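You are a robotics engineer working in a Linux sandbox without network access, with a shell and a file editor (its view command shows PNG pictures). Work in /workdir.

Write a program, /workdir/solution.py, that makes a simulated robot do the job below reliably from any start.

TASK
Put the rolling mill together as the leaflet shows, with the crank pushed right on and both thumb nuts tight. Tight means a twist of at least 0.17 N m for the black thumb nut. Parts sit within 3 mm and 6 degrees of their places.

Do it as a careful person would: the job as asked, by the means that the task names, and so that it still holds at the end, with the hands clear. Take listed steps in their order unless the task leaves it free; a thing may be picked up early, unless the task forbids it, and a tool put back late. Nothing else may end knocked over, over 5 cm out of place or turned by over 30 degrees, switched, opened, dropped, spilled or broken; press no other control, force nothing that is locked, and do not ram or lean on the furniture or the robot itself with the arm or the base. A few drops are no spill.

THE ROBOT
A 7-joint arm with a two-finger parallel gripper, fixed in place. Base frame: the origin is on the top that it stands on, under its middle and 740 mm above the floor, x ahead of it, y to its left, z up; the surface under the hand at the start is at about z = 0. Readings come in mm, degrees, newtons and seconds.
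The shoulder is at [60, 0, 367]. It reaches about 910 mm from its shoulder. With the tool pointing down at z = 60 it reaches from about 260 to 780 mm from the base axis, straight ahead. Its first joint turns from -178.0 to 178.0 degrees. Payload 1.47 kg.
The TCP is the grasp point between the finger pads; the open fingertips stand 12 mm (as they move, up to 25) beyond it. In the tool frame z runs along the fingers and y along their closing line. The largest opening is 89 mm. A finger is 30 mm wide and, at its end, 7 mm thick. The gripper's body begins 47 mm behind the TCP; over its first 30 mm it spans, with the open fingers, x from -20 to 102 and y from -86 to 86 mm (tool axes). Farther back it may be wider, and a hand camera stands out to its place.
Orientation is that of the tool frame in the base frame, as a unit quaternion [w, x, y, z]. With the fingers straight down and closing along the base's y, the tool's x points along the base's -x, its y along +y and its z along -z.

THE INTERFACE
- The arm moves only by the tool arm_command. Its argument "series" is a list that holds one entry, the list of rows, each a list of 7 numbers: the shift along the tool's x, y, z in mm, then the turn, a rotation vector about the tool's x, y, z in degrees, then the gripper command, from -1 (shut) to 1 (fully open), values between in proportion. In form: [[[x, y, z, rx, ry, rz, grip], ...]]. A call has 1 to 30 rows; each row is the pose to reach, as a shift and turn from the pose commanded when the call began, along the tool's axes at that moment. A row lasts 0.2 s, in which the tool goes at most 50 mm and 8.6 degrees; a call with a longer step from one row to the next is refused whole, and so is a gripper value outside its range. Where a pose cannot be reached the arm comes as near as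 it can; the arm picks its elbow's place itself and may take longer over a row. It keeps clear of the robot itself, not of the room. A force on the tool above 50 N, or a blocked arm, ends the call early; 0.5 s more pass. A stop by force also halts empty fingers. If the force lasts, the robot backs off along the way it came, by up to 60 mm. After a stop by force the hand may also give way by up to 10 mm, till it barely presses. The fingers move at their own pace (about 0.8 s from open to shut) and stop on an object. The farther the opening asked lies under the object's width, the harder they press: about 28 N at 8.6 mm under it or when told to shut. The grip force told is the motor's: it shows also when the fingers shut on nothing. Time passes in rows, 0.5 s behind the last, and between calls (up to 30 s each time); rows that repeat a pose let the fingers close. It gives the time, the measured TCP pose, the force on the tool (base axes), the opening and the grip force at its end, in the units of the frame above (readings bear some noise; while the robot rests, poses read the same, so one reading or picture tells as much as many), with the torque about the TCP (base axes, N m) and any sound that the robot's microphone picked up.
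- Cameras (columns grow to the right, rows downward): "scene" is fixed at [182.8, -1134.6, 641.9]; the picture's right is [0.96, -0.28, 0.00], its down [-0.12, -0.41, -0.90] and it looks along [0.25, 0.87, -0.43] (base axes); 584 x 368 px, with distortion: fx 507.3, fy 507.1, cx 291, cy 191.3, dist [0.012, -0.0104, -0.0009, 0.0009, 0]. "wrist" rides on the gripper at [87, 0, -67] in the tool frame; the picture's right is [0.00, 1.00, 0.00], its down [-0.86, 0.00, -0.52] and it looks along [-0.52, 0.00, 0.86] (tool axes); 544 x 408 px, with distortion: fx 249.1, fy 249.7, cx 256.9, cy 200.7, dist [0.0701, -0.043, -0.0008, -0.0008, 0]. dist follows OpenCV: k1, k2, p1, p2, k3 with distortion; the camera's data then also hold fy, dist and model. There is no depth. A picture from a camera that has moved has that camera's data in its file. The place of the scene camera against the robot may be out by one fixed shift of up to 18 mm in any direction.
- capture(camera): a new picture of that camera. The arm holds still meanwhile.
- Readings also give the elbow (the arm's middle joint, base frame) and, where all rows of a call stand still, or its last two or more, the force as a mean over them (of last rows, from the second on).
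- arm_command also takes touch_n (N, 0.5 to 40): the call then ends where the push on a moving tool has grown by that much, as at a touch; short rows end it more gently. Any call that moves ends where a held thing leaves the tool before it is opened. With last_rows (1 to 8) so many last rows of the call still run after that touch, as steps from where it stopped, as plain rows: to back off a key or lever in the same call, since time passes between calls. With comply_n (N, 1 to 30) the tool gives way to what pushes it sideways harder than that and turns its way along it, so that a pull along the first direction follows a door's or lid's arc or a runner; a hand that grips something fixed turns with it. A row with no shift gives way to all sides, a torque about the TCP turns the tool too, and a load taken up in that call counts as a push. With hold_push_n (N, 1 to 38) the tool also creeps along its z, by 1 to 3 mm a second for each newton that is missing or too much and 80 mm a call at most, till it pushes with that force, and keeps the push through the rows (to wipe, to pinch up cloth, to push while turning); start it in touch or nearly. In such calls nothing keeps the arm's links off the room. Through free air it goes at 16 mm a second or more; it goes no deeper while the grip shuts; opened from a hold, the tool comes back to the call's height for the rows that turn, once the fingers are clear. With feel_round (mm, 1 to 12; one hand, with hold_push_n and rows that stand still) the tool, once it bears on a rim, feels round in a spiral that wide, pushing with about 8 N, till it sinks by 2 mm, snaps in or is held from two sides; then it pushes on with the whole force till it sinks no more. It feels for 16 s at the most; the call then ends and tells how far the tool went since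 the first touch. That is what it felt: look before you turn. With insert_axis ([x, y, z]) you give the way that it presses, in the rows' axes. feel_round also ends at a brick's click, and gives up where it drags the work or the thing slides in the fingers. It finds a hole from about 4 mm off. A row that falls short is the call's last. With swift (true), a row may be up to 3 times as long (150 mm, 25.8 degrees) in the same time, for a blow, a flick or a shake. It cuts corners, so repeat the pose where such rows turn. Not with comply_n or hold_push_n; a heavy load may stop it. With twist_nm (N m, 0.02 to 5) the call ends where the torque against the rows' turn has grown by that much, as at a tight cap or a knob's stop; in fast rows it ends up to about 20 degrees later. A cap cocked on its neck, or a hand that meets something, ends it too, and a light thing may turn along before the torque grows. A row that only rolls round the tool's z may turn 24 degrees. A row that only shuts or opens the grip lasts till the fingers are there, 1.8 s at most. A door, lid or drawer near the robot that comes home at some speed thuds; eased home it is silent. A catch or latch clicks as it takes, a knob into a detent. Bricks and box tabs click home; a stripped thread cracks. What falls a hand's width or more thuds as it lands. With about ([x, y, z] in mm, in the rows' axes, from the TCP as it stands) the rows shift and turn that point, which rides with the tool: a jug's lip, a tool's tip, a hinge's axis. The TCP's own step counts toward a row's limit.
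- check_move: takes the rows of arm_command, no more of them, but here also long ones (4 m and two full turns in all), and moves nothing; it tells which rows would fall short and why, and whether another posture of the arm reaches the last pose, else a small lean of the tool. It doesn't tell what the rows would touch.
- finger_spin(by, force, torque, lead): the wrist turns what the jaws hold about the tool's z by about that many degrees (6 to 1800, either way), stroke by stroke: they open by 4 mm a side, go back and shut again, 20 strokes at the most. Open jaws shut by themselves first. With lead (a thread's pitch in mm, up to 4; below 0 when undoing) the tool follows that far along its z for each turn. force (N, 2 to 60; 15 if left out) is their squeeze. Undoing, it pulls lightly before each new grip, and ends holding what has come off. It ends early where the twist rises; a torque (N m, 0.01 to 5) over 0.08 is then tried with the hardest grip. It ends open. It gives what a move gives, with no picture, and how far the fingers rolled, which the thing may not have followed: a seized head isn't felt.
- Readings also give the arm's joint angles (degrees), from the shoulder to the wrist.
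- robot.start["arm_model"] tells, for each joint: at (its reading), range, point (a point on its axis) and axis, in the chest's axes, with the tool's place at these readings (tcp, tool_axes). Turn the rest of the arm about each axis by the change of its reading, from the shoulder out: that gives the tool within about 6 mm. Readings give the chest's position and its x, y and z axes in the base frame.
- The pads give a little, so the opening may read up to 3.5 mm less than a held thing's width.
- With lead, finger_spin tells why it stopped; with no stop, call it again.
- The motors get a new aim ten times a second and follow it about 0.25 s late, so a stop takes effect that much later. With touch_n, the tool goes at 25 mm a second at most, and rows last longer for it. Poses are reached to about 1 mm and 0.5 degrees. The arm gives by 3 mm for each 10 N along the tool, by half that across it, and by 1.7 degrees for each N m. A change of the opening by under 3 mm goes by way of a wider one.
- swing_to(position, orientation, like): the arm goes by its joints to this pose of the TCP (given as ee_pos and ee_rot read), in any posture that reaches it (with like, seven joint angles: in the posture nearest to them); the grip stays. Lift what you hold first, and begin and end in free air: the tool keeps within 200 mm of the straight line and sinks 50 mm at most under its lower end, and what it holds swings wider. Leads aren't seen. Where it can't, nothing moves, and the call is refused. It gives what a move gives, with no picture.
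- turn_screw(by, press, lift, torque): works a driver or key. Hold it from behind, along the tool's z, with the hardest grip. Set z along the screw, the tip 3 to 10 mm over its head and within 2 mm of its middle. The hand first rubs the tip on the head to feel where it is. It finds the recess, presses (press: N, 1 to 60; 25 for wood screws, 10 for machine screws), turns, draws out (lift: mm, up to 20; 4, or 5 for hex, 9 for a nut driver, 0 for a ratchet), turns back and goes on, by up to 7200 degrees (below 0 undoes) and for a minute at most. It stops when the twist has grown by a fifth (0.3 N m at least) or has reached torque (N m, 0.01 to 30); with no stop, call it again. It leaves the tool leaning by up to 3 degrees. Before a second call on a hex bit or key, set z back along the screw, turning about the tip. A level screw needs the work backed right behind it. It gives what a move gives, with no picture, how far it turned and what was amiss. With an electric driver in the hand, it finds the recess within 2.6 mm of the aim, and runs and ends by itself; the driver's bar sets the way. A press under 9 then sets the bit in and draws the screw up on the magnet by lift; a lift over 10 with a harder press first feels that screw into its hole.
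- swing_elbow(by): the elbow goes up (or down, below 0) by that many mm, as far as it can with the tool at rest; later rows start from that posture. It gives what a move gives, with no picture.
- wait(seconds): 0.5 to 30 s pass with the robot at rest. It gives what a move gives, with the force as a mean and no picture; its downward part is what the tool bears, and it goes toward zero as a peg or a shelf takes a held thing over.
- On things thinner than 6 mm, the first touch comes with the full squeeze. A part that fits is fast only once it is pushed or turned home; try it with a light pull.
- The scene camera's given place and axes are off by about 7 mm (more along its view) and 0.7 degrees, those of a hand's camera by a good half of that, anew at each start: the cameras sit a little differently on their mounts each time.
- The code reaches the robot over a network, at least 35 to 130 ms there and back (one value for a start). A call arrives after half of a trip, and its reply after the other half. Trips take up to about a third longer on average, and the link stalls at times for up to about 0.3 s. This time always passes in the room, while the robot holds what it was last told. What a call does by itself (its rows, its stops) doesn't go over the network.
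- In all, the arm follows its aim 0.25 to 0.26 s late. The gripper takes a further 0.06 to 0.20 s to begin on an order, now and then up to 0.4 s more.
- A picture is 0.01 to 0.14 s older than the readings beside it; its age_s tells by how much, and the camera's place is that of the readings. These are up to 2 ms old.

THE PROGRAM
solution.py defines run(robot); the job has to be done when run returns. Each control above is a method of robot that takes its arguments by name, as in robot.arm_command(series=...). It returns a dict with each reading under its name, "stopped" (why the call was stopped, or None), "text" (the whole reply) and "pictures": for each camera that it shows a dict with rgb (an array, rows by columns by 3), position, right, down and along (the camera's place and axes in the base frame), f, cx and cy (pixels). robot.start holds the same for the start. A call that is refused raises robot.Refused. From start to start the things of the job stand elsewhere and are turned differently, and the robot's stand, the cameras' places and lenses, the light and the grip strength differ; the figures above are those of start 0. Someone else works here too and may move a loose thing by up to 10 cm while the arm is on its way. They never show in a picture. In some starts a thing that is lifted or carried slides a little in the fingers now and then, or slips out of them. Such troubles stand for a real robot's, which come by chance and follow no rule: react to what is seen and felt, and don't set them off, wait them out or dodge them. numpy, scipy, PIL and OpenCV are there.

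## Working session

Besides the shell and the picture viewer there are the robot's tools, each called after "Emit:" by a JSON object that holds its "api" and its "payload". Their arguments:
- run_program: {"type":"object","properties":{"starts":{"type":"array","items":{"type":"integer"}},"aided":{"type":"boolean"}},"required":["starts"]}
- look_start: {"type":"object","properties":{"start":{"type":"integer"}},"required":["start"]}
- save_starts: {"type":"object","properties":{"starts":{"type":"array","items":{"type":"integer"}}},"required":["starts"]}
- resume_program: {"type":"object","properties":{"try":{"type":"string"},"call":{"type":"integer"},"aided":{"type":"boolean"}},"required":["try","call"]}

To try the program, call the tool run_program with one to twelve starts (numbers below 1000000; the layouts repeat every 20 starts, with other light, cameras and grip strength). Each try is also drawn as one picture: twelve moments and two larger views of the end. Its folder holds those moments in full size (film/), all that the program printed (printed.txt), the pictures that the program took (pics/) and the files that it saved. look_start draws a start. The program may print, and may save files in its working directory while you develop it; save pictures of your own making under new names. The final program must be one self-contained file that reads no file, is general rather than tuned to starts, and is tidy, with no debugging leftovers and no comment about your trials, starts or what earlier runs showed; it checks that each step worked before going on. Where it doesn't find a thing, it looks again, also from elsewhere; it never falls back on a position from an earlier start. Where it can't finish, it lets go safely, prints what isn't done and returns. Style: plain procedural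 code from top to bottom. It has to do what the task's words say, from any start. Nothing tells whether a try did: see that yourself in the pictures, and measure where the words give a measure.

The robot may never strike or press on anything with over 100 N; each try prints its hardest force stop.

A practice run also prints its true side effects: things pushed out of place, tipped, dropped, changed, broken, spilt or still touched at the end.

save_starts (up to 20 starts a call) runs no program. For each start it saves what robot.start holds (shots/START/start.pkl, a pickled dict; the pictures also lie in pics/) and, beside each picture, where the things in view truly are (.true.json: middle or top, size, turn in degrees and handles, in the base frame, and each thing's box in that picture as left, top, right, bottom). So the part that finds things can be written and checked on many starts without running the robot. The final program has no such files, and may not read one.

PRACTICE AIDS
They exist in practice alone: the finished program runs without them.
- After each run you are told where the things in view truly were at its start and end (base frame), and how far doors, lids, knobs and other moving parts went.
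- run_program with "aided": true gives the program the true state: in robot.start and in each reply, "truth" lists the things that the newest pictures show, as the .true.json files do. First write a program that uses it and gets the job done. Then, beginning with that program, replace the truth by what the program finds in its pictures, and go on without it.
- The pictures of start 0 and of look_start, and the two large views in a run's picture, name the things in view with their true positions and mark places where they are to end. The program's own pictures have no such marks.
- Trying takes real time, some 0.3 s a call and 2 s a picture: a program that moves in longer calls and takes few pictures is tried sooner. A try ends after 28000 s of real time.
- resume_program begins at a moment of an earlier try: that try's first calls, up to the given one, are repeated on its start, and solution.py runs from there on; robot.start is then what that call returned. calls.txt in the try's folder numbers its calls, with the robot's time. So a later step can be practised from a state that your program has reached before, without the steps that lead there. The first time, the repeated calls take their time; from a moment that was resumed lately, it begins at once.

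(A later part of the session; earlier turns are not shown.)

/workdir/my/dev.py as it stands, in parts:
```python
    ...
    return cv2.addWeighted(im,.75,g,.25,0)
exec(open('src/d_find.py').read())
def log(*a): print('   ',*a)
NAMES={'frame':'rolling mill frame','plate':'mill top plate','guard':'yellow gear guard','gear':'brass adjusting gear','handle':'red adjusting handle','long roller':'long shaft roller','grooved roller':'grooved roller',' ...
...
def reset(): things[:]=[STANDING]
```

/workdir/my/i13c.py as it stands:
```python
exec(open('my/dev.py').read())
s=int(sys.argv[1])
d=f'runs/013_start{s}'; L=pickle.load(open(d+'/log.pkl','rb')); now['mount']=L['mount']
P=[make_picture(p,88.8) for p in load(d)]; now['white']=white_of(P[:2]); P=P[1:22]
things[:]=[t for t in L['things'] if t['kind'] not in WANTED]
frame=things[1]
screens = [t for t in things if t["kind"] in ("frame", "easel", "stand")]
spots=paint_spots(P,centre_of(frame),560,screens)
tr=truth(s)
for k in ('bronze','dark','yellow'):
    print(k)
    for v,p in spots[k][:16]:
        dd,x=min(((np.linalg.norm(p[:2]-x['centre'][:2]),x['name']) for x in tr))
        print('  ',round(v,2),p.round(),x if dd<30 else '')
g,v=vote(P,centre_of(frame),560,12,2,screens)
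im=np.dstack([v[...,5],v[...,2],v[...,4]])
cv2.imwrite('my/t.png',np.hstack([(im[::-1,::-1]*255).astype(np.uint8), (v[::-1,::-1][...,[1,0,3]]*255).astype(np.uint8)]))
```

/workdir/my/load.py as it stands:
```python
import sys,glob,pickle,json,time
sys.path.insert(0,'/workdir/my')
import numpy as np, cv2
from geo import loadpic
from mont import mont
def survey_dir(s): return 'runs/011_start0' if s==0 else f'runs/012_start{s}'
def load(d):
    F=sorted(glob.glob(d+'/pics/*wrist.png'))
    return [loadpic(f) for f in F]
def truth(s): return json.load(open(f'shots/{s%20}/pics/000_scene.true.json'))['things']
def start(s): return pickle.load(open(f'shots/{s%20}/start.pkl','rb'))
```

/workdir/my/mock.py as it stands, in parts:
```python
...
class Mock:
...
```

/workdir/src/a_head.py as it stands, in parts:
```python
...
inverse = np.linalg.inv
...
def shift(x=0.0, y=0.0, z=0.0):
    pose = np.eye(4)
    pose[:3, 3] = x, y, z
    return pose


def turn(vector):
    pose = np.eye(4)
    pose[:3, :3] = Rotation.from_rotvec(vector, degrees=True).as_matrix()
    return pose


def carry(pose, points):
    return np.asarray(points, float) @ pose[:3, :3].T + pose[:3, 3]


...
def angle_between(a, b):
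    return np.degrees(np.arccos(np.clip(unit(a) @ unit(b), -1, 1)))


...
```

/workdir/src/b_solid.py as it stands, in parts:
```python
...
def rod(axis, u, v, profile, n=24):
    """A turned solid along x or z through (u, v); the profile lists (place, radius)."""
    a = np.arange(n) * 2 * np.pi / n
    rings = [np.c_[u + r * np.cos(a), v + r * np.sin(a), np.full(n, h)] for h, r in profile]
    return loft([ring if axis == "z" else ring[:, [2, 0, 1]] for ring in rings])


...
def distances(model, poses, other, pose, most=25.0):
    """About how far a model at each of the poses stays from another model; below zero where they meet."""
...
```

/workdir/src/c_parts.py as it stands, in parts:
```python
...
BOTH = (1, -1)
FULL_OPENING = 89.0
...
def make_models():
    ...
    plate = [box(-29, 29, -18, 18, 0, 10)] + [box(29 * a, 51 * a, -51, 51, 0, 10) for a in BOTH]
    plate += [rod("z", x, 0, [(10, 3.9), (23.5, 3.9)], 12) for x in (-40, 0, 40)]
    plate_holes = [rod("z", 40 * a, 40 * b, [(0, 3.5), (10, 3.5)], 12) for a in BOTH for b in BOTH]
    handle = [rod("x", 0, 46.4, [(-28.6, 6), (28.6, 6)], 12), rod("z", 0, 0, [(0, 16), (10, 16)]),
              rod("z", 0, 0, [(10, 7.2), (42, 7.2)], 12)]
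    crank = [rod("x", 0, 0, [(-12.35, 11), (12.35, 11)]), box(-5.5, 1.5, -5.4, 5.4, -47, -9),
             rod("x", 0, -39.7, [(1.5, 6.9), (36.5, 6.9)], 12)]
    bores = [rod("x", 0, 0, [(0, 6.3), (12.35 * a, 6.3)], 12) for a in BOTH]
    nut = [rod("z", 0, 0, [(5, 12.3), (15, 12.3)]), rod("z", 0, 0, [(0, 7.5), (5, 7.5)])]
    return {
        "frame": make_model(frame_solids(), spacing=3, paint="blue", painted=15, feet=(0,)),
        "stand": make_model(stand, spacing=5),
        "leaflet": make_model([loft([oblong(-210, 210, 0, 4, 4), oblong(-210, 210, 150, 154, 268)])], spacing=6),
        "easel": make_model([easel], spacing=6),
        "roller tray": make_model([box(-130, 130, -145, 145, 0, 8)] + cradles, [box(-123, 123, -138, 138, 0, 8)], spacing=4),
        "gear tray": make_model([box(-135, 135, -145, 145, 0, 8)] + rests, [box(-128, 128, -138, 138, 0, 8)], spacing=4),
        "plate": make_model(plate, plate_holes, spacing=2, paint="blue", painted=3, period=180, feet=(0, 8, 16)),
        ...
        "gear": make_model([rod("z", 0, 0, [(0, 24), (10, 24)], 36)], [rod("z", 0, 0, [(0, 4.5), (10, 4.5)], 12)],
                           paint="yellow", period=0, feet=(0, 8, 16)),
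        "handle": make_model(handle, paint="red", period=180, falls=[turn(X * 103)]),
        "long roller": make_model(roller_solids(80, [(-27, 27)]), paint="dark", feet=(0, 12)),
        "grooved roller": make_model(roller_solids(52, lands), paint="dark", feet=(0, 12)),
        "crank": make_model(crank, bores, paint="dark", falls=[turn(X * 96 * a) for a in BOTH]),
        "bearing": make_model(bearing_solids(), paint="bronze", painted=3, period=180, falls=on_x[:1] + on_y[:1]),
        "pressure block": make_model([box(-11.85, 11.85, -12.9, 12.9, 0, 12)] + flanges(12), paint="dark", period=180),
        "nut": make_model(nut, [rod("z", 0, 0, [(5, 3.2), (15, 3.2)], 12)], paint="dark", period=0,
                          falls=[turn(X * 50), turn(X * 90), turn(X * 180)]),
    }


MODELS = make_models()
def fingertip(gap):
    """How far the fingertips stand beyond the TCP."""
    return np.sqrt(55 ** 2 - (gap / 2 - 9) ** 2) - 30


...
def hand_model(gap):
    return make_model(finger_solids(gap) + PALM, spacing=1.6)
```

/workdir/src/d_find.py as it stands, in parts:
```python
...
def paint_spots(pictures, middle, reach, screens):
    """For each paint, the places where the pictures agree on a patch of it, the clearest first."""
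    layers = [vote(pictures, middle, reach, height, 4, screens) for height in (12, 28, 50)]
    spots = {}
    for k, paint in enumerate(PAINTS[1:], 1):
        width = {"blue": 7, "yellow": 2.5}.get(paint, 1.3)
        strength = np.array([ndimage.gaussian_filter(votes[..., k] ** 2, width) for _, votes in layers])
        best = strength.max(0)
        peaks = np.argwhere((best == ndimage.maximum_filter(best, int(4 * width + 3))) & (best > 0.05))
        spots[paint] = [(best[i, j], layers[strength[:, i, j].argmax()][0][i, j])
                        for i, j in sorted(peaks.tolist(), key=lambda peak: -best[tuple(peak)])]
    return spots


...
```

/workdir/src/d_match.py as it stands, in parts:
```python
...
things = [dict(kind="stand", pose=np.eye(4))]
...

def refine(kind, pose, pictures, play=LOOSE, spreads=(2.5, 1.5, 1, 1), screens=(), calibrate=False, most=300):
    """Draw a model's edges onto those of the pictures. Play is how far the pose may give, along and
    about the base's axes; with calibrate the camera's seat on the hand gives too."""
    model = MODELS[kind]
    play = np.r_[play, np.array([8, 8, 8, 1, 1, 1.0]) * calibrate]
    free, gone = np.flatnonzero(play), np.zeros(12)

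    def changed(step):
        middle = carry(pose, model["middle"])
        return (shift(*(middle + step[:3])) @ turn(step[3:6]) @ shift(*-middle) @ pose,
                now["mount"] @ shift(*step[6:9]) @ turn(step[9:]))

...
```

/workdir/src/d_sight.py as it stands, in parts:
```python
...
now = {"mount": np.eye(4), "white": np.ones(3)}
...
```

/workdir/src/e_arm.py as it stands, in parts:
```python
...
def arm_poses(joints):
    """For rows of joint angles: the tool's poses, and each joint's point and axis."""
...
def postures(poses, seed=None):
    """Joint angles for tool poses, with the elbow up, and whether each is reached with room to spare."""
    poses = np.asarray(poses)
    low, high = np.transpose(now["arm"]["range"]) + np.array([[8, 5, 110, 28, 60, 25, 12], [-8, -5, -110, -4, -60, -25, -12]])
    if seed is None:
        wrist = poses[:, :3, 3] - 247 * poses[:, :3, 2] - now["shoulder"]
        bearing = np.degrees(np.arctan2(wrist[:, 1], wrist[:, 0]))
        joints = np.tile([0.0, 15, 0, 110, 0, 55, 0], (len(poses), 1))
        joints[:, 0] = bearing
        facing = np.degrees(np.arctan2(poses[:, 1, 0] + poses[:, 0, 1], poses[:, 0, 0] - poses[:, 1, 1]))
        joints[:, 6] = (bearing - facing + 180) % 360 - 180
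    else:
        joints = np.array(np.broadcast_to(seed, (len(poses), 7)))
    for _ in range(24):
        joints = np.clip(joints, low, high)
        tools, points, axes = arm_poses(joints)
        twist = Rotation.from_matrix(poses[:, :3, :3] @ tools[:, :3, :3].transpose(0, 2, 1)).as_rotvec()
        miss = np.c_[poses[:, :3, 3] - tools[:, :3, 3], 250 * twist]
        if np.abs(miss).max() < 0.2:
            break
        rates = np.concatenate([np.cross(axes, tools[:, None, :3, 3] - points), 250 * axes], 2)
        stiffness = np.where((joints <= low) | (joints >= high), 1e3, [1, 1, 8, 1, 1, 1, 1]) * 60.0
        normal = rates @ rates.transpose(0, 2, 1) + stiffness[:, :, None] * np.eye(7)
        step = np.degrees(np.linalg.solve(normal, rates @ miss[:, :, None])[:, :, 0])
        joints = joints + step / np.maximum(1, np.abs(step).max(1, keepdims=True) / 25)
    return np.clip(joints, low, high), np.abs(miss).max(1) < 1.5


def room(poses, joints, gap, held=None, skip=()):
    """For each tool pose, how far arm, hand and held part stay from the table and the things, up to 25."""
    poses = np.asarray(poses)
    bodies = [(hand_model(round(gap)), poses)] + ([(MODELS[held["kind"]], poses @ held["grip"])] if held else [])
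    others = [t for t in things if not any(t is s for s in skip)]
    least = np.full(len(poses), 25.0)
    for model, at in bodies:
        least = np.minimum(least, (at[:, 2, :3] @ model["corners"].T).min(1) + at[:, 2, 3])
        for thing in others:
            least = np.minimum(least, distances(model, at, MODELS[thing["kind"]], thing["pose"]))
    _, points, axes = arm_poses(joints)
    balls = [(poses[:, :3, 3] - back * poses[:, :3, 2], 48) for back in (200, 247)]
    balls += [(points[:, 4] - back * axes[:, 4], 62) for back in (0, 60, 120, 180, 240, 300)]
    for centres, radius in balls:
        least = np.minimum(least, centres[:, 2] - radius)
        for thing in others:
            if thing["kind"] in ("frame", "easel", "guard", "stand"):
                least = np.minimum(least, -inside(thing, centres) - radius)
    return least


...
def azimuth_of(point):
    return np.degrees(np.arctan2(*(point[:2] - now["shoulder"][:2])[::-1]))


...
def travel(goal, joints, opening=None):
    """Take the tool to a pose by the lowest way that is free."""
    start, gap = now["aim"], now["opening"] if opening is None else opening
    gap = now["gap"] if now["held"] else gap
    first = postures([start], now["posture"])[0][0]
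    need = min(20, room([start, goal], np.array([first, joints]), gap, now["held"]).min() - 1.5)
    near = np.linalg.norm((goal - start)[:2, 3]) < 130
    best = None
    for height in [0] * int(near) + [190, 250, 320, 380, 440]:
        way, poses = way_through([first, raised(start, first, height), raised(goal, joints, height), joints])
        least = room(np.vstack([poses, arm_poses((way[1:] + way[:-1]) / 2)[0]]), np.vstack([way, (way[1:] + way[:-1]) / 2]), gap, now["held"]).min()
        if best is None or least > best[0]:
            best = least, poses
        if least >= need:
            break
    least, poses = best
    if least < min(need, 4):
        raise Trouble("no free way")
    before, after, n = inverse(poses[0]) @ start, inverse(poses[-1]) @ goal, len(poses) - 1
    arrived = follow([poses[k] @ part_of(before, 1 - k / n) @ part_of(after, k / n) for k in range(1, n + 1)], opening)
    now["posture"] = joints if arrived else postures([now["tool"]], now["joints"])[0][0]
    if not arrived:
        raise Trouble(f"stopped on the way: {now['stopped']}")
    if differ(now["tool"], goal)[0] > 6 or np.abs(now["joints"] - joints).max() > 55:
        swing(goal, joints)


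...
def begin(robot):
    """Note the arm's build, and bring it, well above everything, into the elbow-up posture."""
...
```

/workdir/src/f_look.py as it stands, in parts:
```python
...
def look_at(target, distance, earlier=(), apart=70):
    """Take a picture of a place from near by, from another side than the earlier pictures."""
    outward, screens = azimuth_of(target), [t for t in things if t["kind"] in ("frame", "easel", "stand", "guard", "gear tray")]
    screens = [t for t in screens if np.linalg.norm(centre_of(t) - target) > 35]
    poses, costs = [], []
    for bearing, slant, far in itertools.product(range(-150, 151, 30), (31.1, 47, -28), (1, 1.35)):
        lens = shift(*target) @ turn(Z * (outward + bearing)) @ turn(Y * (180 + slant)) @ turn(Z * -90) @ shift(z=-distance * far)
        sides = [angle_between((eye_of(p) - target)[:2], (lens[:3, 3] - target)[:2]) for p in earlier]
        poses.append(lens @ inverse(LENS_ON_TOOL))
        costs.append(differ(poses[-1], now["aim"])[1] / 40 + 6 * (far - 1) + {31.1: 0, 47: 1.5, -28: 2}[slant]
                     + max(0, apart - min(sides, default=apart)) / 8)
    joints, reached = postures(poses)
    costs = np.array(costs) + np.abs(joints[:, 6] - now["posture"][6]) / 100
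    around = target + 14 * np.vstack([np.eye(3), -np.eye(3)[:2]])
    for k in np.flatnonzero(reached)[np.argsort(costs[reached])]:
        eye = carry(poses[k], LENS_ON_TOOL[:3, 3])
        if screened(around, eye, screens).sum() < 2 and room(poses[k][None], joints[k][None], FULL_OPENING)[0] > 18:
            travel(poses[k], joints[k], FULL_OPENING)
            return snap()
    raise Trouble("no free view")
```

```bash
cd /workdir; python3 - <<'E'
import re
def sub(f,a,b,n=1):
    s=open(f).read(); assert a in s,(f,a); open(f,'w').write(s.replace(a,b) if n==0 else s.replace(a,b,n))
sub('src/c_parts.py','nut = [rod("z", 0, 0, [(5, 12.3), (15, 12.3)]), rod("z", 0, 0, [(0, 7.5), (5, 7.5)])]','nut = [rod("z", 0, 0, [(5.5, 12.2), (15, 12.2)]), rod("z", 0, 0, [(0, 5.5), (5.5, 5.5)], 12)]')
sub('src/c_parts.py','[rod("z", 0, 0, [(5, 3.2), (15, 3.2)], 12)]','[rod("z", 0, 0, [(5, 3), (15, 3)], 12)]')
# refine: play axes
sub('src/d_match.py','''calibrate=False, most=300):
    """Draw a model's edges onto those of the pictures. Play is how far the pose may give, along and
    about the base's axes; with calibrate the camera's seat on the hand gives too."""''','''calibrate=False, most=300, axes=np.eye(3)):
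    """Draw a model's edges onto those of the pictures. Play is how far the pose may give, along and
    about the axes; with calibrate the camera's seat on the hand gives too."""''')
sub('src/d_match.py','shift(*(middle + step[:3])) @ turn(step[3:6]) @','shift(*(middle + axes @ step[:3])) @ turn(axes @ step[3:6]) @')
# DoG
sub('src/d_find.py','''        strength = np.array([ndimage.gaussian_filter(votes[..., k] ** 2, width) for _, votes in layers])
''','''        strength = np.array([ndimage.gaussian_filter(votes[..., k] ** 2, width) for _, votes in layers])
        strength -= 1.5 * ndimage.grey_opening(strength.max(0), int(4 * width + 10))
''')
sub('src/e_arm.py','''def room(poses, joints, gap, held=None, skip=()):
    """For each tool pose, how far arm, hand and held part stay from the table and the things, up to 25."""''','''def room(poses, joints, gap, others, held=None):
    """For each tool pose, how far arm, hand and held part stay from the table and other things, up to 25."""''')
sub('src/e_arm.py','''    others = [t for t in things if not any(t is s for s in skip)]
''','')
sub('src/e_arm.py','gap, now["held"])','gap, things, now["held"])',0)
sub('src/f_look.py','joints[k][None], FULL_OPENING)','joints[k][None], FULL_OPENING, things)')
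E
cat > src/g_plan.py <<'E'


# ------------------------------------------------------------------ grasps

def level(angle):
    return turn(Z * angle)[:3, 0]


# Where a part can be pinched: middle, closing line, width, and how much less it is liked.
HOLDS = {
    "bearing": [((0, 0, 22), X, 24, 0), ((0, 0, 16), Y, 34, 2)],
    "pressure block": [((0, 0, 7), X, 24, 0), ((0, 0, 7), Y, 34, 2)],
    "long roller": [((-4, 0, 0), Y, 30, 0)],
    "grooved roller": [((-7, 0, 0), Y, 30, 0)],
    "guard": [((-1, 0, 94), Y, 44, 0), ((0, 0, 90), X, 19, 2), ((0, 0, 14), Y, 44, 3)],
    "plate": [((0, 0, 6), Y, 36, 0), ((40, 35, 6), X, 22, 3), ((40, -35, 6), X, 22, 3)],
    "nut": [((0, 0, 10.5), Y, 25, 0), ((0, 0, 7.5), Z, 15, 3)],
    "gear": [((0, 0, 6.5), Y, 48, 0)],
    "handle": [((0, 0, 30), Y, 15, 0), ((0, 0, 46.4), X, 58, 2)] + [((0, 0, 6.5), level(a), 33, 2) for a in range(0, 180, 30)],
    "crank": [((3, 0, 0), Y, 22, 0), ((0, 0, 0), X, 25, 2), ((22, 0, -39.7), Z, 14, 3)],
}
# Where that middle lies on the pads: how far from their end, how far aside, and how much less it is liked.
PAD_SPOTS = [(7, 0, 0), (4, 0, 0.5)] + [(deep, aside * a, cost) for a in BOTH for deep, aside, cost in ((6, 6, 0.6), (4.5, 10, 1.4), (3, 12, 3))]
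STAND_OFF = 77


@functools.cache
def grasps(kind):
    """The tool's poses in a part's own axes, with the widths held and the costs."""
    tools, widths, costs = [], [], []
    for (middle, closing, width, cost), side, (deep, aside, more) in itertools.product(HOLDS[kind], BOTH, PAD_SPOTS):
        square = shift(*middle)
        ahead = X if closing[2] else -Z
        square[:3, :3] = np.transpose([np.cross(closing * side, ahead), closing * side, ahead])
        for angle in np.arange(0, 360, 10):
            tools.append(square @ turn(Y * angle) @ shift(aside, 0, deep - fingertip(width)))
            widths.append(width)
            costs.append(cost + more)
    return dict(tools=np.array(tools), widths=np.array(widths), costs=np.array(costs, float))


def like_poses(kind, pose):
    """The poses in which a part looks and works the same."""
    axis, step = (X, 10) if "roller" in kind else (Z, MODELS[kind]["period"] or 10)
    return [pose @ turn(axis * angle) for angle in range(0, 360, step)]


def holds_at(kind, poses, way, others, most_lean=66):
    """The table of all grasps (rows) on a part at any of the poses (columns), with a first guess at their costs.
    The way lists the shifts that take the part clear of its place."""
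    tools = np.array(poses)[None] @ grasps(kind)["tools"][:, None]
    along, places = tools[..., :3, 2], tools[..., :3, 3]
    lean = np.degrees(np.arccos(np.clip(-along[..., 2], -1, 1)))
    wrist = places - 247 * along - now["shoulder"]
    axial = np.sum(wrist * along, -1)
    stretch = np.hypot(axial, np.linalg.norm(wrist - axial[..., None] * along, axis=-1) - 76)
    facing = np.arctan2(tools[..., 1, 0] + tools[..., 0, 1], tools[..., 0, 0] - tools[..., 1, 1])
    twist = np.abs((np.degrees(np.arctan2(wrist[..., 1], wrist[..., 0]) - facing) + 180) % 360 - 180)
    lowest = places[..., 2] + (fingertip(grasps(kind)["widths"])[:, None] * along[..., 2]) - 15 * np.abs(tools[..., 2, 0])
    costs = (lean / 30) ** 2 + (twist / 160) ** 4 + (np.maximum(stretch - 600, 0) / 35) ** 2
    costs[(lean > most_lean) | (twist > 160) | (stretch > 644) | (lowest < 1)] = np.inf
    return dict(kind=kind, poses=poses, way=way, others=others, tools=tools, costs=costs, tried={})


def try_hold(table, row, column):
    """Check one entry of such a table for reach and room, and put its true cost in."""
    kind, tool = table["kind"], table["tools"][row, column]
    part, width = dict(kind=kind, pose=table["poses"][column]), grasps(kind)["widths"][row]
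    guess, table["costs"][row, column] = table["costs"][row, column], np.inf
    if distances(hand_model(width + 3), tool[None], MODELS[kind], part["pose"], 3)[0] < 0.5:
        table["costs"][row] = np.inf
        return
    drawn = [shift(*step) @ tool for step in [(0, 0, 0), *table["way"]]]
    backs = [tool @ shift(z=-back) for back in (0, 10, 25, 50, STAND_OFF)]
    if room(drawn[:1], None, width, table["others"])[0] < 1.2:
        return
    joints, reached = postures(drawn + backs)
    shut = room(drawn, joints[:len(drawn)], width, table["others"]).min() if reached.all() else 0
    if shut >= 1.2:
        openings = np.minimum(width + np.array([18, 11, 6]), FULL_OPENING)
        rooms = np.array([room(backs, joints[len(drawn):], opening, table["others"] + [part]).min() for opening in openings])
        best = np.argmax(rooms + 0.05 * openings)
        least = min(shut, rooms[best])
        if least >= 1.2:
            table["costs"][row, column] = guess + max(0, 6 - least) ** 2 / 8
            table["tried"][row, column] = dict(pose=part["pose"], grip=inverse(grasps(kind)["tools"][row]), width=width, row=row,
                                               column=column, opening=openings[best], least=least, way=table["way"],
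                                               clear_posture=joints[len(drawn) - 1], back_posture=joints[-1])


def choose_grasp(*tables, patience=400):
    """The best grasp that works in all the tables: its entry in each of them, or None."""
    for _ in range(patience):
        totals = grasps(tables[0]["kind"])["costs"] + sum(table["costs"].min(1) for table in tables)
        row = int(totals.argmin())
        if not np.isfinite(totals[row]):
            break
        entries = [(table, row, int(table["costs"][row].argmin())) for table in tables]
        untried = [entry for entry in entries if entry[1:] not in entry[0]["tried"]]
        if not untried:
            return [dict(table["tried"][row, column], cost=totals[row]) for table, row, column in entries]
        try_hold(*untried[-1])
E
python3 - <<'E'
def sub(f,a,b,n=1):
    s=open(f).read(); assert a in s,(f,a); open(f,'w').write(s.replace(a,b) if n==0 else s.replace(a,b,n))
sub('/workdir/src/e_arm.py','''    _, points, axes = arm_poses(joints)
    balls =''','''    if joints is None:
        return least
    _, points, axes = arm_poses(joints)
    balls =''')
E
cat > my/scene.py <<'E'
"""approximate scenes from truth for planner tests"""
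def truth_pose(kind,x):
    m=MODELS[kind]; t=x['tilt']; R=turn(Z*x['yaw'])
    if t>60 and 'roller' not in kind: R=R@(m['rests'][1] if kind!='nut' else turn(X*90))
    T=shift(*x['centre'])@R@shift(*-m['middle'])
    low=carry(T,m['corners'])[:,2].min()
    return shift(z=max(0,-low))@T
def truth_scene(s):
    reset(); inv={v:k for k,v in NAMES.items()}
    for x in truth(s):
        k=inv[x['name']]; things.append(dict(kind=k,pose=truth_pose(k,x),merit=1))
E
echo 'exec(open("my/scene.py").read())' >> my/dev.py; echo "src/a_head.py src/b_solid.py src/c_parts.py src/d_sight.py src/d_match.py src/d_find.py src/e_arm.py src/f_look.py src/g_plan.py" > my/pieces
cat > my/p1.py <<'E'
exec(open('my/dev.py').read())
SE=[("bearing",-40,0,50),("bearing",40,0,50),("long roller",0,0,65.3),("bearing",-40,0,81),("bearing",40,0,81),("grooved roller",0,0,96.3),("pressure block",-40,0,112),("pressure block",40,0,112),("guard",-63.3,0,12.2),("plate",0,0,126),("nut",40,40,136),("nut",-40,-40,136),("gear",-40,0,136),("gear",40,0,136),("handle",0,0,136),("crank",66,0,65.3)]
for s in map(int,sys.argv[1:]):
    begin(Mock(s)); truth_scene(s); F=things[1]['pose']; print('start',s)
    for k,*at in SE:
        t0=time.time()
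        c=[t for t in things if t['kind']==k and not t.get('seated')]
        seat=F@shift(*at)
        if not c: things.append(dict(kind=k,pose=seat,seated=True)); continue
        part=c[0]; others=[t for t in things if t is not part]
        rise=162-carry(seat,MODELS[k]['corners'])[:,2].min()
        way=[Z*rise*f for f in(.25,.5,1)] if k!='crank' else [F[:3,0]*45,F[:3,0]*45+Z*60,F[:3,0]*45+Z*rise]
        A=holds_at(k,like_poses(k,part['pose']),[Z*20,Z*60],others); B=holds_at(k,like_poses(k,seat),way,others,3 if k=='nut' else 66)
        r=choose_grasp(A,B); t1=time.time()-t0
        def d(e): T=e['pose']@inverse(e['grip']); return f"lean {angle_between(T[:3,2],-Z):.0f} room {e['least']:.1f} open {e['opening']-e['width']:.0f}"
        if r: print(f"  {k:15} cost {r[0]['cost']:.1f} w{r[0]['width']} spot {PAD_SPOTS[r[0]['row']//36%8][:2]} | {d(r[0])} | {d(r[1])} | {t1:.1f}s")
        else:
            a=choose_grasp(A); b=choose_grasp(B); print(f"  {k:15} NONE {t1:.1f}s pick: {a and d(a[0])} seat: {b and d(b[0])}")
        part.update(pose=seat,seated=True)
E
export OMP_NUM_THREADS=1 OPENBLAS_NUM_THREADS=1; python3 my/p1.py 1 4; python3 my/i13c.py 10 | head -10
```

```text
start 1
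  bearing         cost 0.5 w24 spot (7, 0) | lean 0 room 9.1 open 18 | lean 0 room 4.0 open 18 | 0.3s
  bearing         cost 0.6 w24 spot (7, 0) | lean 0 room 9.1 open 18 | lean 0 room 4.0 open 18 | 0.2s
  long roller     cost 0.5 w30 spot (7, 0) | lean 20 room 7.9 open 18 | lean 0 room 9.0 open 18 | 0.4s
  bearing         cost 0.8 w24 spot (7, 0) | lean 10 room 5.3 open 18 | lean 10 room 4.0 open 18 | 0.6s
  bearing         cost 0.6 w24 spot (7, 0) | lean 0 room 9.1 open 18 | lean 0 room 4.0 open 18 | 0.2s
  grooved roller  cost 0.2 w30 spot (7, 0) | lean 10 room 9.0 open 18 | lean 0 room 6.1 open 18 | 0.2s
  pressure block  cost 3.0 w24 spot (4, 0) | lean 0 room 3.0 open 18 | lean 0 room 2.7 open 18 | 0.9s
  pressure block  cost 2.8 w24 spot (4, 0) | lean 0 room 3.0 open 18 | lean 0 room 3.0 open 18 | 1.1s
  guard           cost 0.7 w44 spot (6, -6) | lean 0 room 9.0 open 18 | lean 0 room 5.2 open 18 | 0.3s
  plate           cost 0.1 w36 spot (7, 0) | lean 0 room 9.0 open 18 | lean 0 room 9.0 open 18 | 0.2s
  nut             cost 1.7 w25 spot (4, 0) | lean 0 room 9.3 open 18 | lean 0 room 6.5 open 18 | 3.1s
  gear            NONE 2.0s pick: lean 0 room 9.0 open 18 seat: None
  gear            NONE 1.5s pick: lean 10 room 9.0 open 18 seat: None
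  handle          cost 0.7 w15 spot (7, 0) | lean 10 room 9.0 open 18 | lean 10 room 8.0 open 18 | 0.2s
  crank           cost 6.1 w22 spot (6, 6) | lean 40 room 9.0 open 18 | lean 40 room 5.0 open 18 | 0.2s
start 4
  bearing         cost 0.5 w24 spot (7, 0) | lean 0 room 9.1 open 18 | lean 0 room 4.0 open 18 | 0.2s
  bearing         cost 0.5 w24 spot (7, 0) | lean 0 room 9.1 open 18 | lean 0 room 4.0 open 18 | 0.3s
  long roller     cost 0.5 w30 spot (7, 0) | lean 20 room 7.9 open 18 | lean 0 room 9.0 open 18 | 0.3s
  bearing         cost 0.6 w24 spot (7, 0) | lean 0 room 5.3 open 11 | lean 0 room 4.0 open 18 | 0.4s
  bearing         cost 0.5 w24 spot (7, 0) | lean 0 room 9.1 open 18 | lean 0 room 4.0 open 18 | 0.4s
  grooved roller  cost 0.2 w30 spot (7, 0) | lean 10 room 9.0 open 18 | lean 0 room 6.2 open 18 | 0.2s
  pressure block  cost 3.2 w24 spot (4, 0) | lean 0 room 3.0 open 18 | lean 0 room 2.7 open 18 | 0.9s
  pressure block  cost 1.7 w24 spot (4, 0) | lean 0 room 9.1 open 18 | lean 0 room 3.0 open 18 | 0.6s
  guard           cost 1.4 w44 spot (6, 6) | lean 0 room 9.0 open 18 | lean 0 room 5.2 open 18 | 0.2s
  plate           cost 0.0 w36 spot (7, 0) | lean 0 room 9.0 open 18 | lean 0 room 9.0 open 18 | 0.1s
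  nut             cost 1.8 w25 spot (4, 0) | lean 0 room 7.0 open 18 | lean 0 room 6.5 open 18 | 3.1s
  gear            NONE 2.1s pick: lean 0 room 9.0 open 18 seat: None
  gear            NONE 1.6s pick: lean 10 room 9.0 open 18 seat: None
  handle          cost 12.6 w58 spot (3, 12) | lean 53 room 3.3 open 18 | lean 50 room 9.4 open 18 | 1.4s
  crank           cost 2.3 w22 spot (4.5, 10) | lean 10 room 9.0 open 18 | lean 10 room 5.0 open 18 | 0.3s
bronze
   0.88 [270.  86.  12.] bronze bearing block
   0.67 [ 442. -166.   12.] bronze bearing block
   0.62 [162. 350.  12.] 
   0.51 [218. 414.  12.] 
   0.51 [502.  46.  12.] bronze bearing block
   0.47 [318. 526.  12.] 
   0.44 [114. 302.  12.] 
   0.43 [618.  62.  12.] bronze bearing block
   0.42 [598.  74.  12.] bronze bearing block
```

```bash
cd /workdir; python3 - <<'E'
s=open('src/g_plan.py').read()
i=s.index('    return dict(kind=kind, poses=poses, way=way')
s=s[:i]+'''    return dict(kind=kind, poses=poses, way=way, others=others, tools=tools, guesses=costs, costs=costs.copy(), sifted=set(), tried={})


def cramped(least):
    return np.where(least < 1.2, np.inf, np.maximum(0, 6 - least) ** 2 / 8)


def sift_holds(table, row):
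    """Add to a grasp's guessed costs how cramped the shut hand is."""
    kind, width = table["kind"], grasps(table["kind"])["widths"][row]
    columns = np.flatnonzero(np.isfinite(table["costs"][row]))
    if distances(hand_model(width + 3), grasps(kind)["tools"][row][None], MODELS[kind], np.eye(4), 3)[0] < 0.5:
        table["costs"][row] = np.inf
    else:
        table["costs"][row, columns] += cramped(room(table["tools"][row, columns], None, width, table["others"], most=6))
    table["sifted"].add(row)


def try_hold(table, row, column):
    """Check one entry of such a table for reach and room all the way in and out, and put its true cost in."""
    kind, tool = table["kind"], table["tools"][row, column]
    part, width = dict(kind=kind, pose=table["poses"][column]), grasps(kind)["widths"][row]
    drawn = [shift(*step) @ tool for step in [(0, 0, 0), *table["way"]]]
    backs = [tool @ shift(z=-back) for back in (0, 10, 25, 50, STAND_OFF)]
    joints, reached = postures(drawn + backs)
    openings = np.minimum(width + np.array([18, 11, 6]), FULL_OPENING)
    rooms = np.zeros(len(openings))
    if reached.all():
        rooms += [room(backs, joints[len(drawn):], opening, table["others"] + [part], most=10).min() for opening in openings]
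    best = np.argmax(rooms + 0.05 * openings)
    least = min(rooms[best], room(drawn, joints[:len(drawn)], width, table["others"], most=10).min())
    table["costs"][row, column] = table["guesses"][row, column] + cramped(least)
    table["tried"][row, column] = dict(pose=part["pose"], grip=inverse(grasps(kind)["tools"][row]), width=width, row=row,
                                       column=column, opening=openings[best], least=least, way=table["way"],
                                       clear_posture=joints[len(drawn) - 1], back_posture=joints[-1])


def choose_grasp(*tables, patience=600):
    """The best grasp that works in all the tables: its entry in each of them, or None."""
    for _ in range(patience):
        totals = grasps(tables[0]["kind"])["costs"] + sum(table["costs"].min(1) for table in tables)
        row = int(totals.argmin())
        if not np.isfinite(totals[row]):
            break
        entries = [(table, row, int(table["costs"][row].argmin())) for table in tables]
        unsifted = [table for table in tables if row not in table["sifted"]]
        untried = [entry for entry in entries if entry[1:] not in entry[0]["tried"]]
        if unsifted:
            sift_holds(unsifted[-1], row)
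        elif untried:
            try_hold(*untried[-1])
        else:
            return [dict(table["tried"][row, column], cost=totals[row]) for table, row, column in entries]
'''
open('src/g_plan.py','w').write(s)
def sub(f,a,b,n=1):
    s=open(f).read(); assert a in s,(f,a); open(f,'w').write(s.replace(a,b) if n==0 else s.replace(a,b,n))
sub('src/e_arm.py','others, held=None):','others, held=None, most=25.0):')
sub('src/e_arm.py','other things, up to 25.','other things, up to a limit.')
sub('src/e_arm.py','np.full(len(poses), 25.0)','np.full(len(poses), float(most))')
sub('src/e_arm.py','thing["pose"]))\n    if joints','thing["pose"], float(most)))\n    if joints')
E
export OMP_NUM_THREADS=1 OPENBLAS_NUM_THREADS=1; python3 my/p1.py 0 1 2 3 4 5 6 7 8 9 10 11 12 13 14 15 16 18 19 | awk '/^start/ || /NONE/ || /crank/ || /cost [4-9]\./ || /cost [1-9][0-9]\./' | cut -c1-130
```

```text
start 0
  guard           NONE 0.2s pick: lean 0 room 5.2 open 18 seat: lean 0 room 5.2 open 18
  handle          NONE 0.1s pick: lean 27 room 6.1 open 18 seat: lean 0 room 9.3 open 18
  crank           NONE 0.3s pick: lean 20 room 9.0 open 18 seat: lean 20 room 5.1 open 18
start 1
  gear            cost 4.5 w48 spot (4, 0) | lean 10 room 9.0 open 18 | lean 10 room 1.2 open 18 | 3.5s
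  crank           cost 6.1 w22 spot (6, 6) | lean 40 room 9.0 open 18 | lean 40 room 5.0 open 18 | 0.1s
start 2
  gear            cost 5.5 w48 spot (4.5, 10) | lean 20 room 9.0 open 18 | lean 20 room 1.3 open 18 | 3.2s
  crank           NONE 0.1s pick: lean 40 room 9.1 open 18 seat: lean 20 room 5.1 open 18
start 3
  plate           cost 4.1 w36 spot (6, 6) | lean 30 room 4.6 open 18 | lean 30 room 7.3 open 18 | 0.1s
  crank           NONE 0.2s pick: lean 16 room 9.1 open 18 seat: lean 20 room 5.1 open 18
start 4
  handle          cost 12.6 w58 spot (3, 12) | lean 53 room 3.3 open 18 | lean 50 room 9.4 open 18 | 0.8s
  crank           cost 2.3 w22 spot (4.5, 10) | lean 10 room 9.0 open 18 | lean 10 room 5.0 open 18 | 0.2s
start 5
  long roller     cost 4.0 w30 spot (4, 0) | lean 30 room 1.7 open 6 | lean 0 room 9.0 open 18 | 2.8s
  guard           NONE 0.2s pick: lean 20 room 5.1 open 18 seat: lean 0 room 5.2 open 18
  crank           cost 4.8 w22 spot (6, -6) | lean 40 room 9.0 open 18 | lean 40 room 5.1 open 18 | 0.4s
start 6
  pressure block  NONE 1.8s pick: lean 10 room 5.5 open 18 seat: lean 0 room 2.7 open 18
  gear            cost 4.3 w48 spot (4, 0) | lean 10 room 9.0 open 18 | lean 10 room 1.2 open 18 | 2.9s
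  crank           NONE 0.2s pick: lean 20 room 9.1 open 18 seat: lean 20 room 5.1 open 18
start 7
  gear            cost 5.4 w48 spot (4.5, 10) | lean 20 room 9.0 open 18 | lean 20 room 1.3 open 18 | 2.9s
  handle          cost 4.1 w58 spot (7, 0) | lean 30 room 9.4 open 18 | lean 30 room 9.4 open 18 | 0.0s
  crank           NONE 0.1s pick: lean 40 room 9.1 open 18 seat: lean 20 room 5.1 open 18
start 8
  crank           NONE 0.6s pick: lean 30 room 9.0 open 18 seat: None
start 9
  nut             NONE 0.0s pick: lean 30 room 4.6 open 18 seat: lean 0 room 6.5 open 18
  crank           cost 4.5 w22 spot (6, -6) | lean 40 room 9.0 open 18 | lean 40 room 5.1 open 18 | 0.1s
start 10
  guard           NONE 1.0s pick: lean 0 room 9.0 open 18 seat: lean 0 room 5.2 open 18
  nut             NONE 0.0s pick: lean 0 room 5.2 open 18 seat: lean 0 room 6.5 open 18
  crank           cost 3.1 w22 spot (4.5, 10) | lean 10 room 9.0 open 18 | lean 10 room 5.0 open 18 | 0.2s
start 11
  crank           NONE 1.0s pick: lean 20 room 9.0 open 18 seat: lean 20 room 5.1 open 18
start 12
  crank           NONE 0.2s pick: lean 30 room 9.0 open 18 seat: lean 20 room 5.1 open 18
start 13
  bearing         NONE 0.2s pick: lean 0 room 5.0 open 18 seat: lean 0 room 4.0 open 18
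  crank           cost 3.4 w22 spot (6, 6) | lean 20 room 9.0 open 18 | lean 20 room 5.1 open 18 | 0.1s
start 14
  bearing         NONE 0.1s pick: lean 0 room 5.0 open 18 seat: lean 0 room 4.0 open 18
  crank           NONE 0.9s pick: lean 20 room 9.0 open 18 seat: lean 20 room 5.1 open 18
start 15
  nut             NONE 0.0s pick: lean 10 room 6.5 open 18 seat: lean 0 room 6.5 open 18
  gear            cost 4.3 w48 spot (4, 0) | lean 10 room 9.0 open 18 | lean 10 room 1.2 open 18 | 3.8s
  crank           NONE 0.2s pick: lean 20 room 9.0 open 18 seat: lean 20 room 5.1 open 18
start 16
  bearing         NONE 0.2s pick: lean 0 room 5.0 open 18 seat: lean 0 room 4.0 open 18
  guard           NONE 0.2s pick: lean 10 room 5.5 open 18 seat: lean 0 room 5.2 open 18
  crank           cost 3.9 w22 spot (4.5, 10) | lean 10 room 9.0 open 18 | lean 10 room 5.0 open 18 | 0.2s
start 18
  guard           NONE 0.2s pick: lean 10 room 9.0 open 18 seat: lean 0 room 5.2 open 18
  handle          cost 4.3 w58 spot (7, 0) | lean 30 room 9.4 open 18 | lean 30 room 9.4 open 18 | 0.0s
  crank           cost 2.5 w22 spot (4.5, 10) | lean 10 room 9.0 open 18 | lean 10 room 5.0 open 18 | 0.2s
start 19
  bearing         NONE 0.2s pick: lean 0 room 5.0 open 18 seat: lean 0 room 4.0 open 18
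  handle          cost 8.4 w58 spot (4.5, -10) | lean 40 room 9.4 open 18 | lean 40 room 9.4 open 18 | 0.0s
  crank           NONE 0.2s pick: lean 6 room 9.1 open 18 seat: lean 20 room 5.1 open 18
```

```bash
cd /workdir; python3 - <<'E'
def sub(f,a,b,n=1):
    s=open(f).read(); assert a in s,(f,a); open(f,'w').write(s.replace(a,b) if n==0 else s.replace(a,b,n))
sub('src/g_plan.py','''PAD_SPOTS = [(7, 0, 0), (4, 0, 0.5)] + [(deep, aside * a, cost) for a in BOTH for deep, aside, cost in ((6, 6, 0.6), (4.5, 10, 1.4), (3, 12, 3))]''',
'''PAD_SPOTS = [(7, 0, 0), (4, 0, 0.5)] + [(deep, aside * a, cost) for a in BOTH for deep, aside, cost in
                                        ((6, 6, 0.6), (3, 7, 1.3), (4.5, 10, 1.5), (3, 12, 3))]''')
sub('src/g_plan.py','(twist > 160)','(twist > 167)')
sub('src/e_arm.py','[[8, 5, 110, 28, 60, 25, 12], [-8, -5, -110, -4, -60, -25, -12]]','[[8, 5, 110, 28, 60, 25, 7], [-8, -5, -110, -4, -60, -25, -7]]')
sub('my/p1.py','//36%8','//36%len(PAD_SPOTS)')
E
cat > my/p2.py <<'E'
exec(open('my/dev.py').read())
begin(Mock(8)); truth_scene(8); F=things[1]['pose']
seat=F@shift(66,0,65.3); print(seat[:3,3], azimuth_of(seat[:3,3]))
for lean in (10,20,30,40,50):
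  for side in (1,-1):
   for psi in (0,20):
    T=seat@turn(X*psi)@shift(3)@turn(Y*lean)@turn(X*180)@turn(Z*(0 if side>0 else 180))@shift(z=-18)
    P=[T,T@shift(z=-77),shift(*F[:3,0]*45)@T,shift(*F[:3,0]*45+Z*140)@T]
    j,r=postures(P); print(lean,side,psi,r,j[2].round(),room(P,j,30,things).round())
E
export OMP_NUM_THREADS=1 OPENBLAS_NUM_THREADS=1; python3 my/p2.py
```

```text
[335.55719987  93.66728557  65.3       ] 18.7675687508681
10 1 0 [ True  True False False] [ 96.  -5. -65. 177.  50.  -7. 135.] [ 5.  3. 11.  2.]
10 1 20 [ True  True  True  True] [ 20.   1.   1. 169. -97.  19. -92.] [ 5. 16. 25.  3.]
10 -1 0 [ True  True False False] [ 96.  -5. -65. 177.  50.  -7. -45.] [ 5.  3. 11.  2.]
10 -1 20 [ True  True  True  True] [ 20.   1.   1. 169. -97.  19.  88.] [ 5. 16.  8.  3.]
20 1 0 [False False False False] [ 97. -16. -65. 177.  63. -17. 120.] [5. 5. 8. 7.]
20 1 20 [False False False False] [  35.   -2.  -11.  172. -115.   22.  -71.] [ 4.  3. 15.  2.]
20 -1 0 [ True False False False] [ 97. -16. -65. 177.  63. -17. -60.] [5. 5. 8. 7.]
20 -1 20 [False False False False] [  35.   -2.  -11.  172. -115.   22.  109.] [ 4.  3. 18.  2.]
30 1 0 [False False False False] [ 94. -28. -65. 177.  63. -27. 114.] [-22.   3.   3.   3.]
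30 1 20 [False False False False] [  75.   -8.  -42.  177. -115.   35.  -63.] [5. 3. 4. 1.]
30 -1 0 [ True False False False] [ 94. -28. -65. 177.  63. -27. -66.] [-14.   3.   3.   3.]
30 -1 20 [False False False False] [  75.   -8.  -42.  177. -115.   35.  117.] [5. 3. 5. 1.]
40 1 0 [False False False False] [ 76. -35. -65. 177.  54. -19. 104.] [-31. -36. -33. -33.]
40 1 20 [False False False False] [ 133.   16.  -65.  177. -115.   37.  -20.] [  4. -27. -33. -33.]
40 -1 0 [False False False False] [ 76. -35. -65. 177.  55. -19. -76.] [-31. -36. -33. -33.]
40 -1 20 [False False False False] [ 133.   16.  -65.  177. -115.   37.  160.] [  4. -27. -33. -33.]
50 1 0 [False False False False] [-110.   28.   60.  177.  115.   42.  -31.] [-22. -67. -57. -57.]
50 1 20 [False False False False] [ 125.   33.  -32.  177. -115.   51.   13.] [-25. -65. -67. -67.]
50 -1 0 [False False False False] [ -14.    1.   -9.  177.  115.   50. -168.] [-22. -67. -57. -57.]
50 -1 20 [False False False False] [  97.   19.  -21.  177. -115.   55.  168.] [-25. -65. -67. -67.]
```

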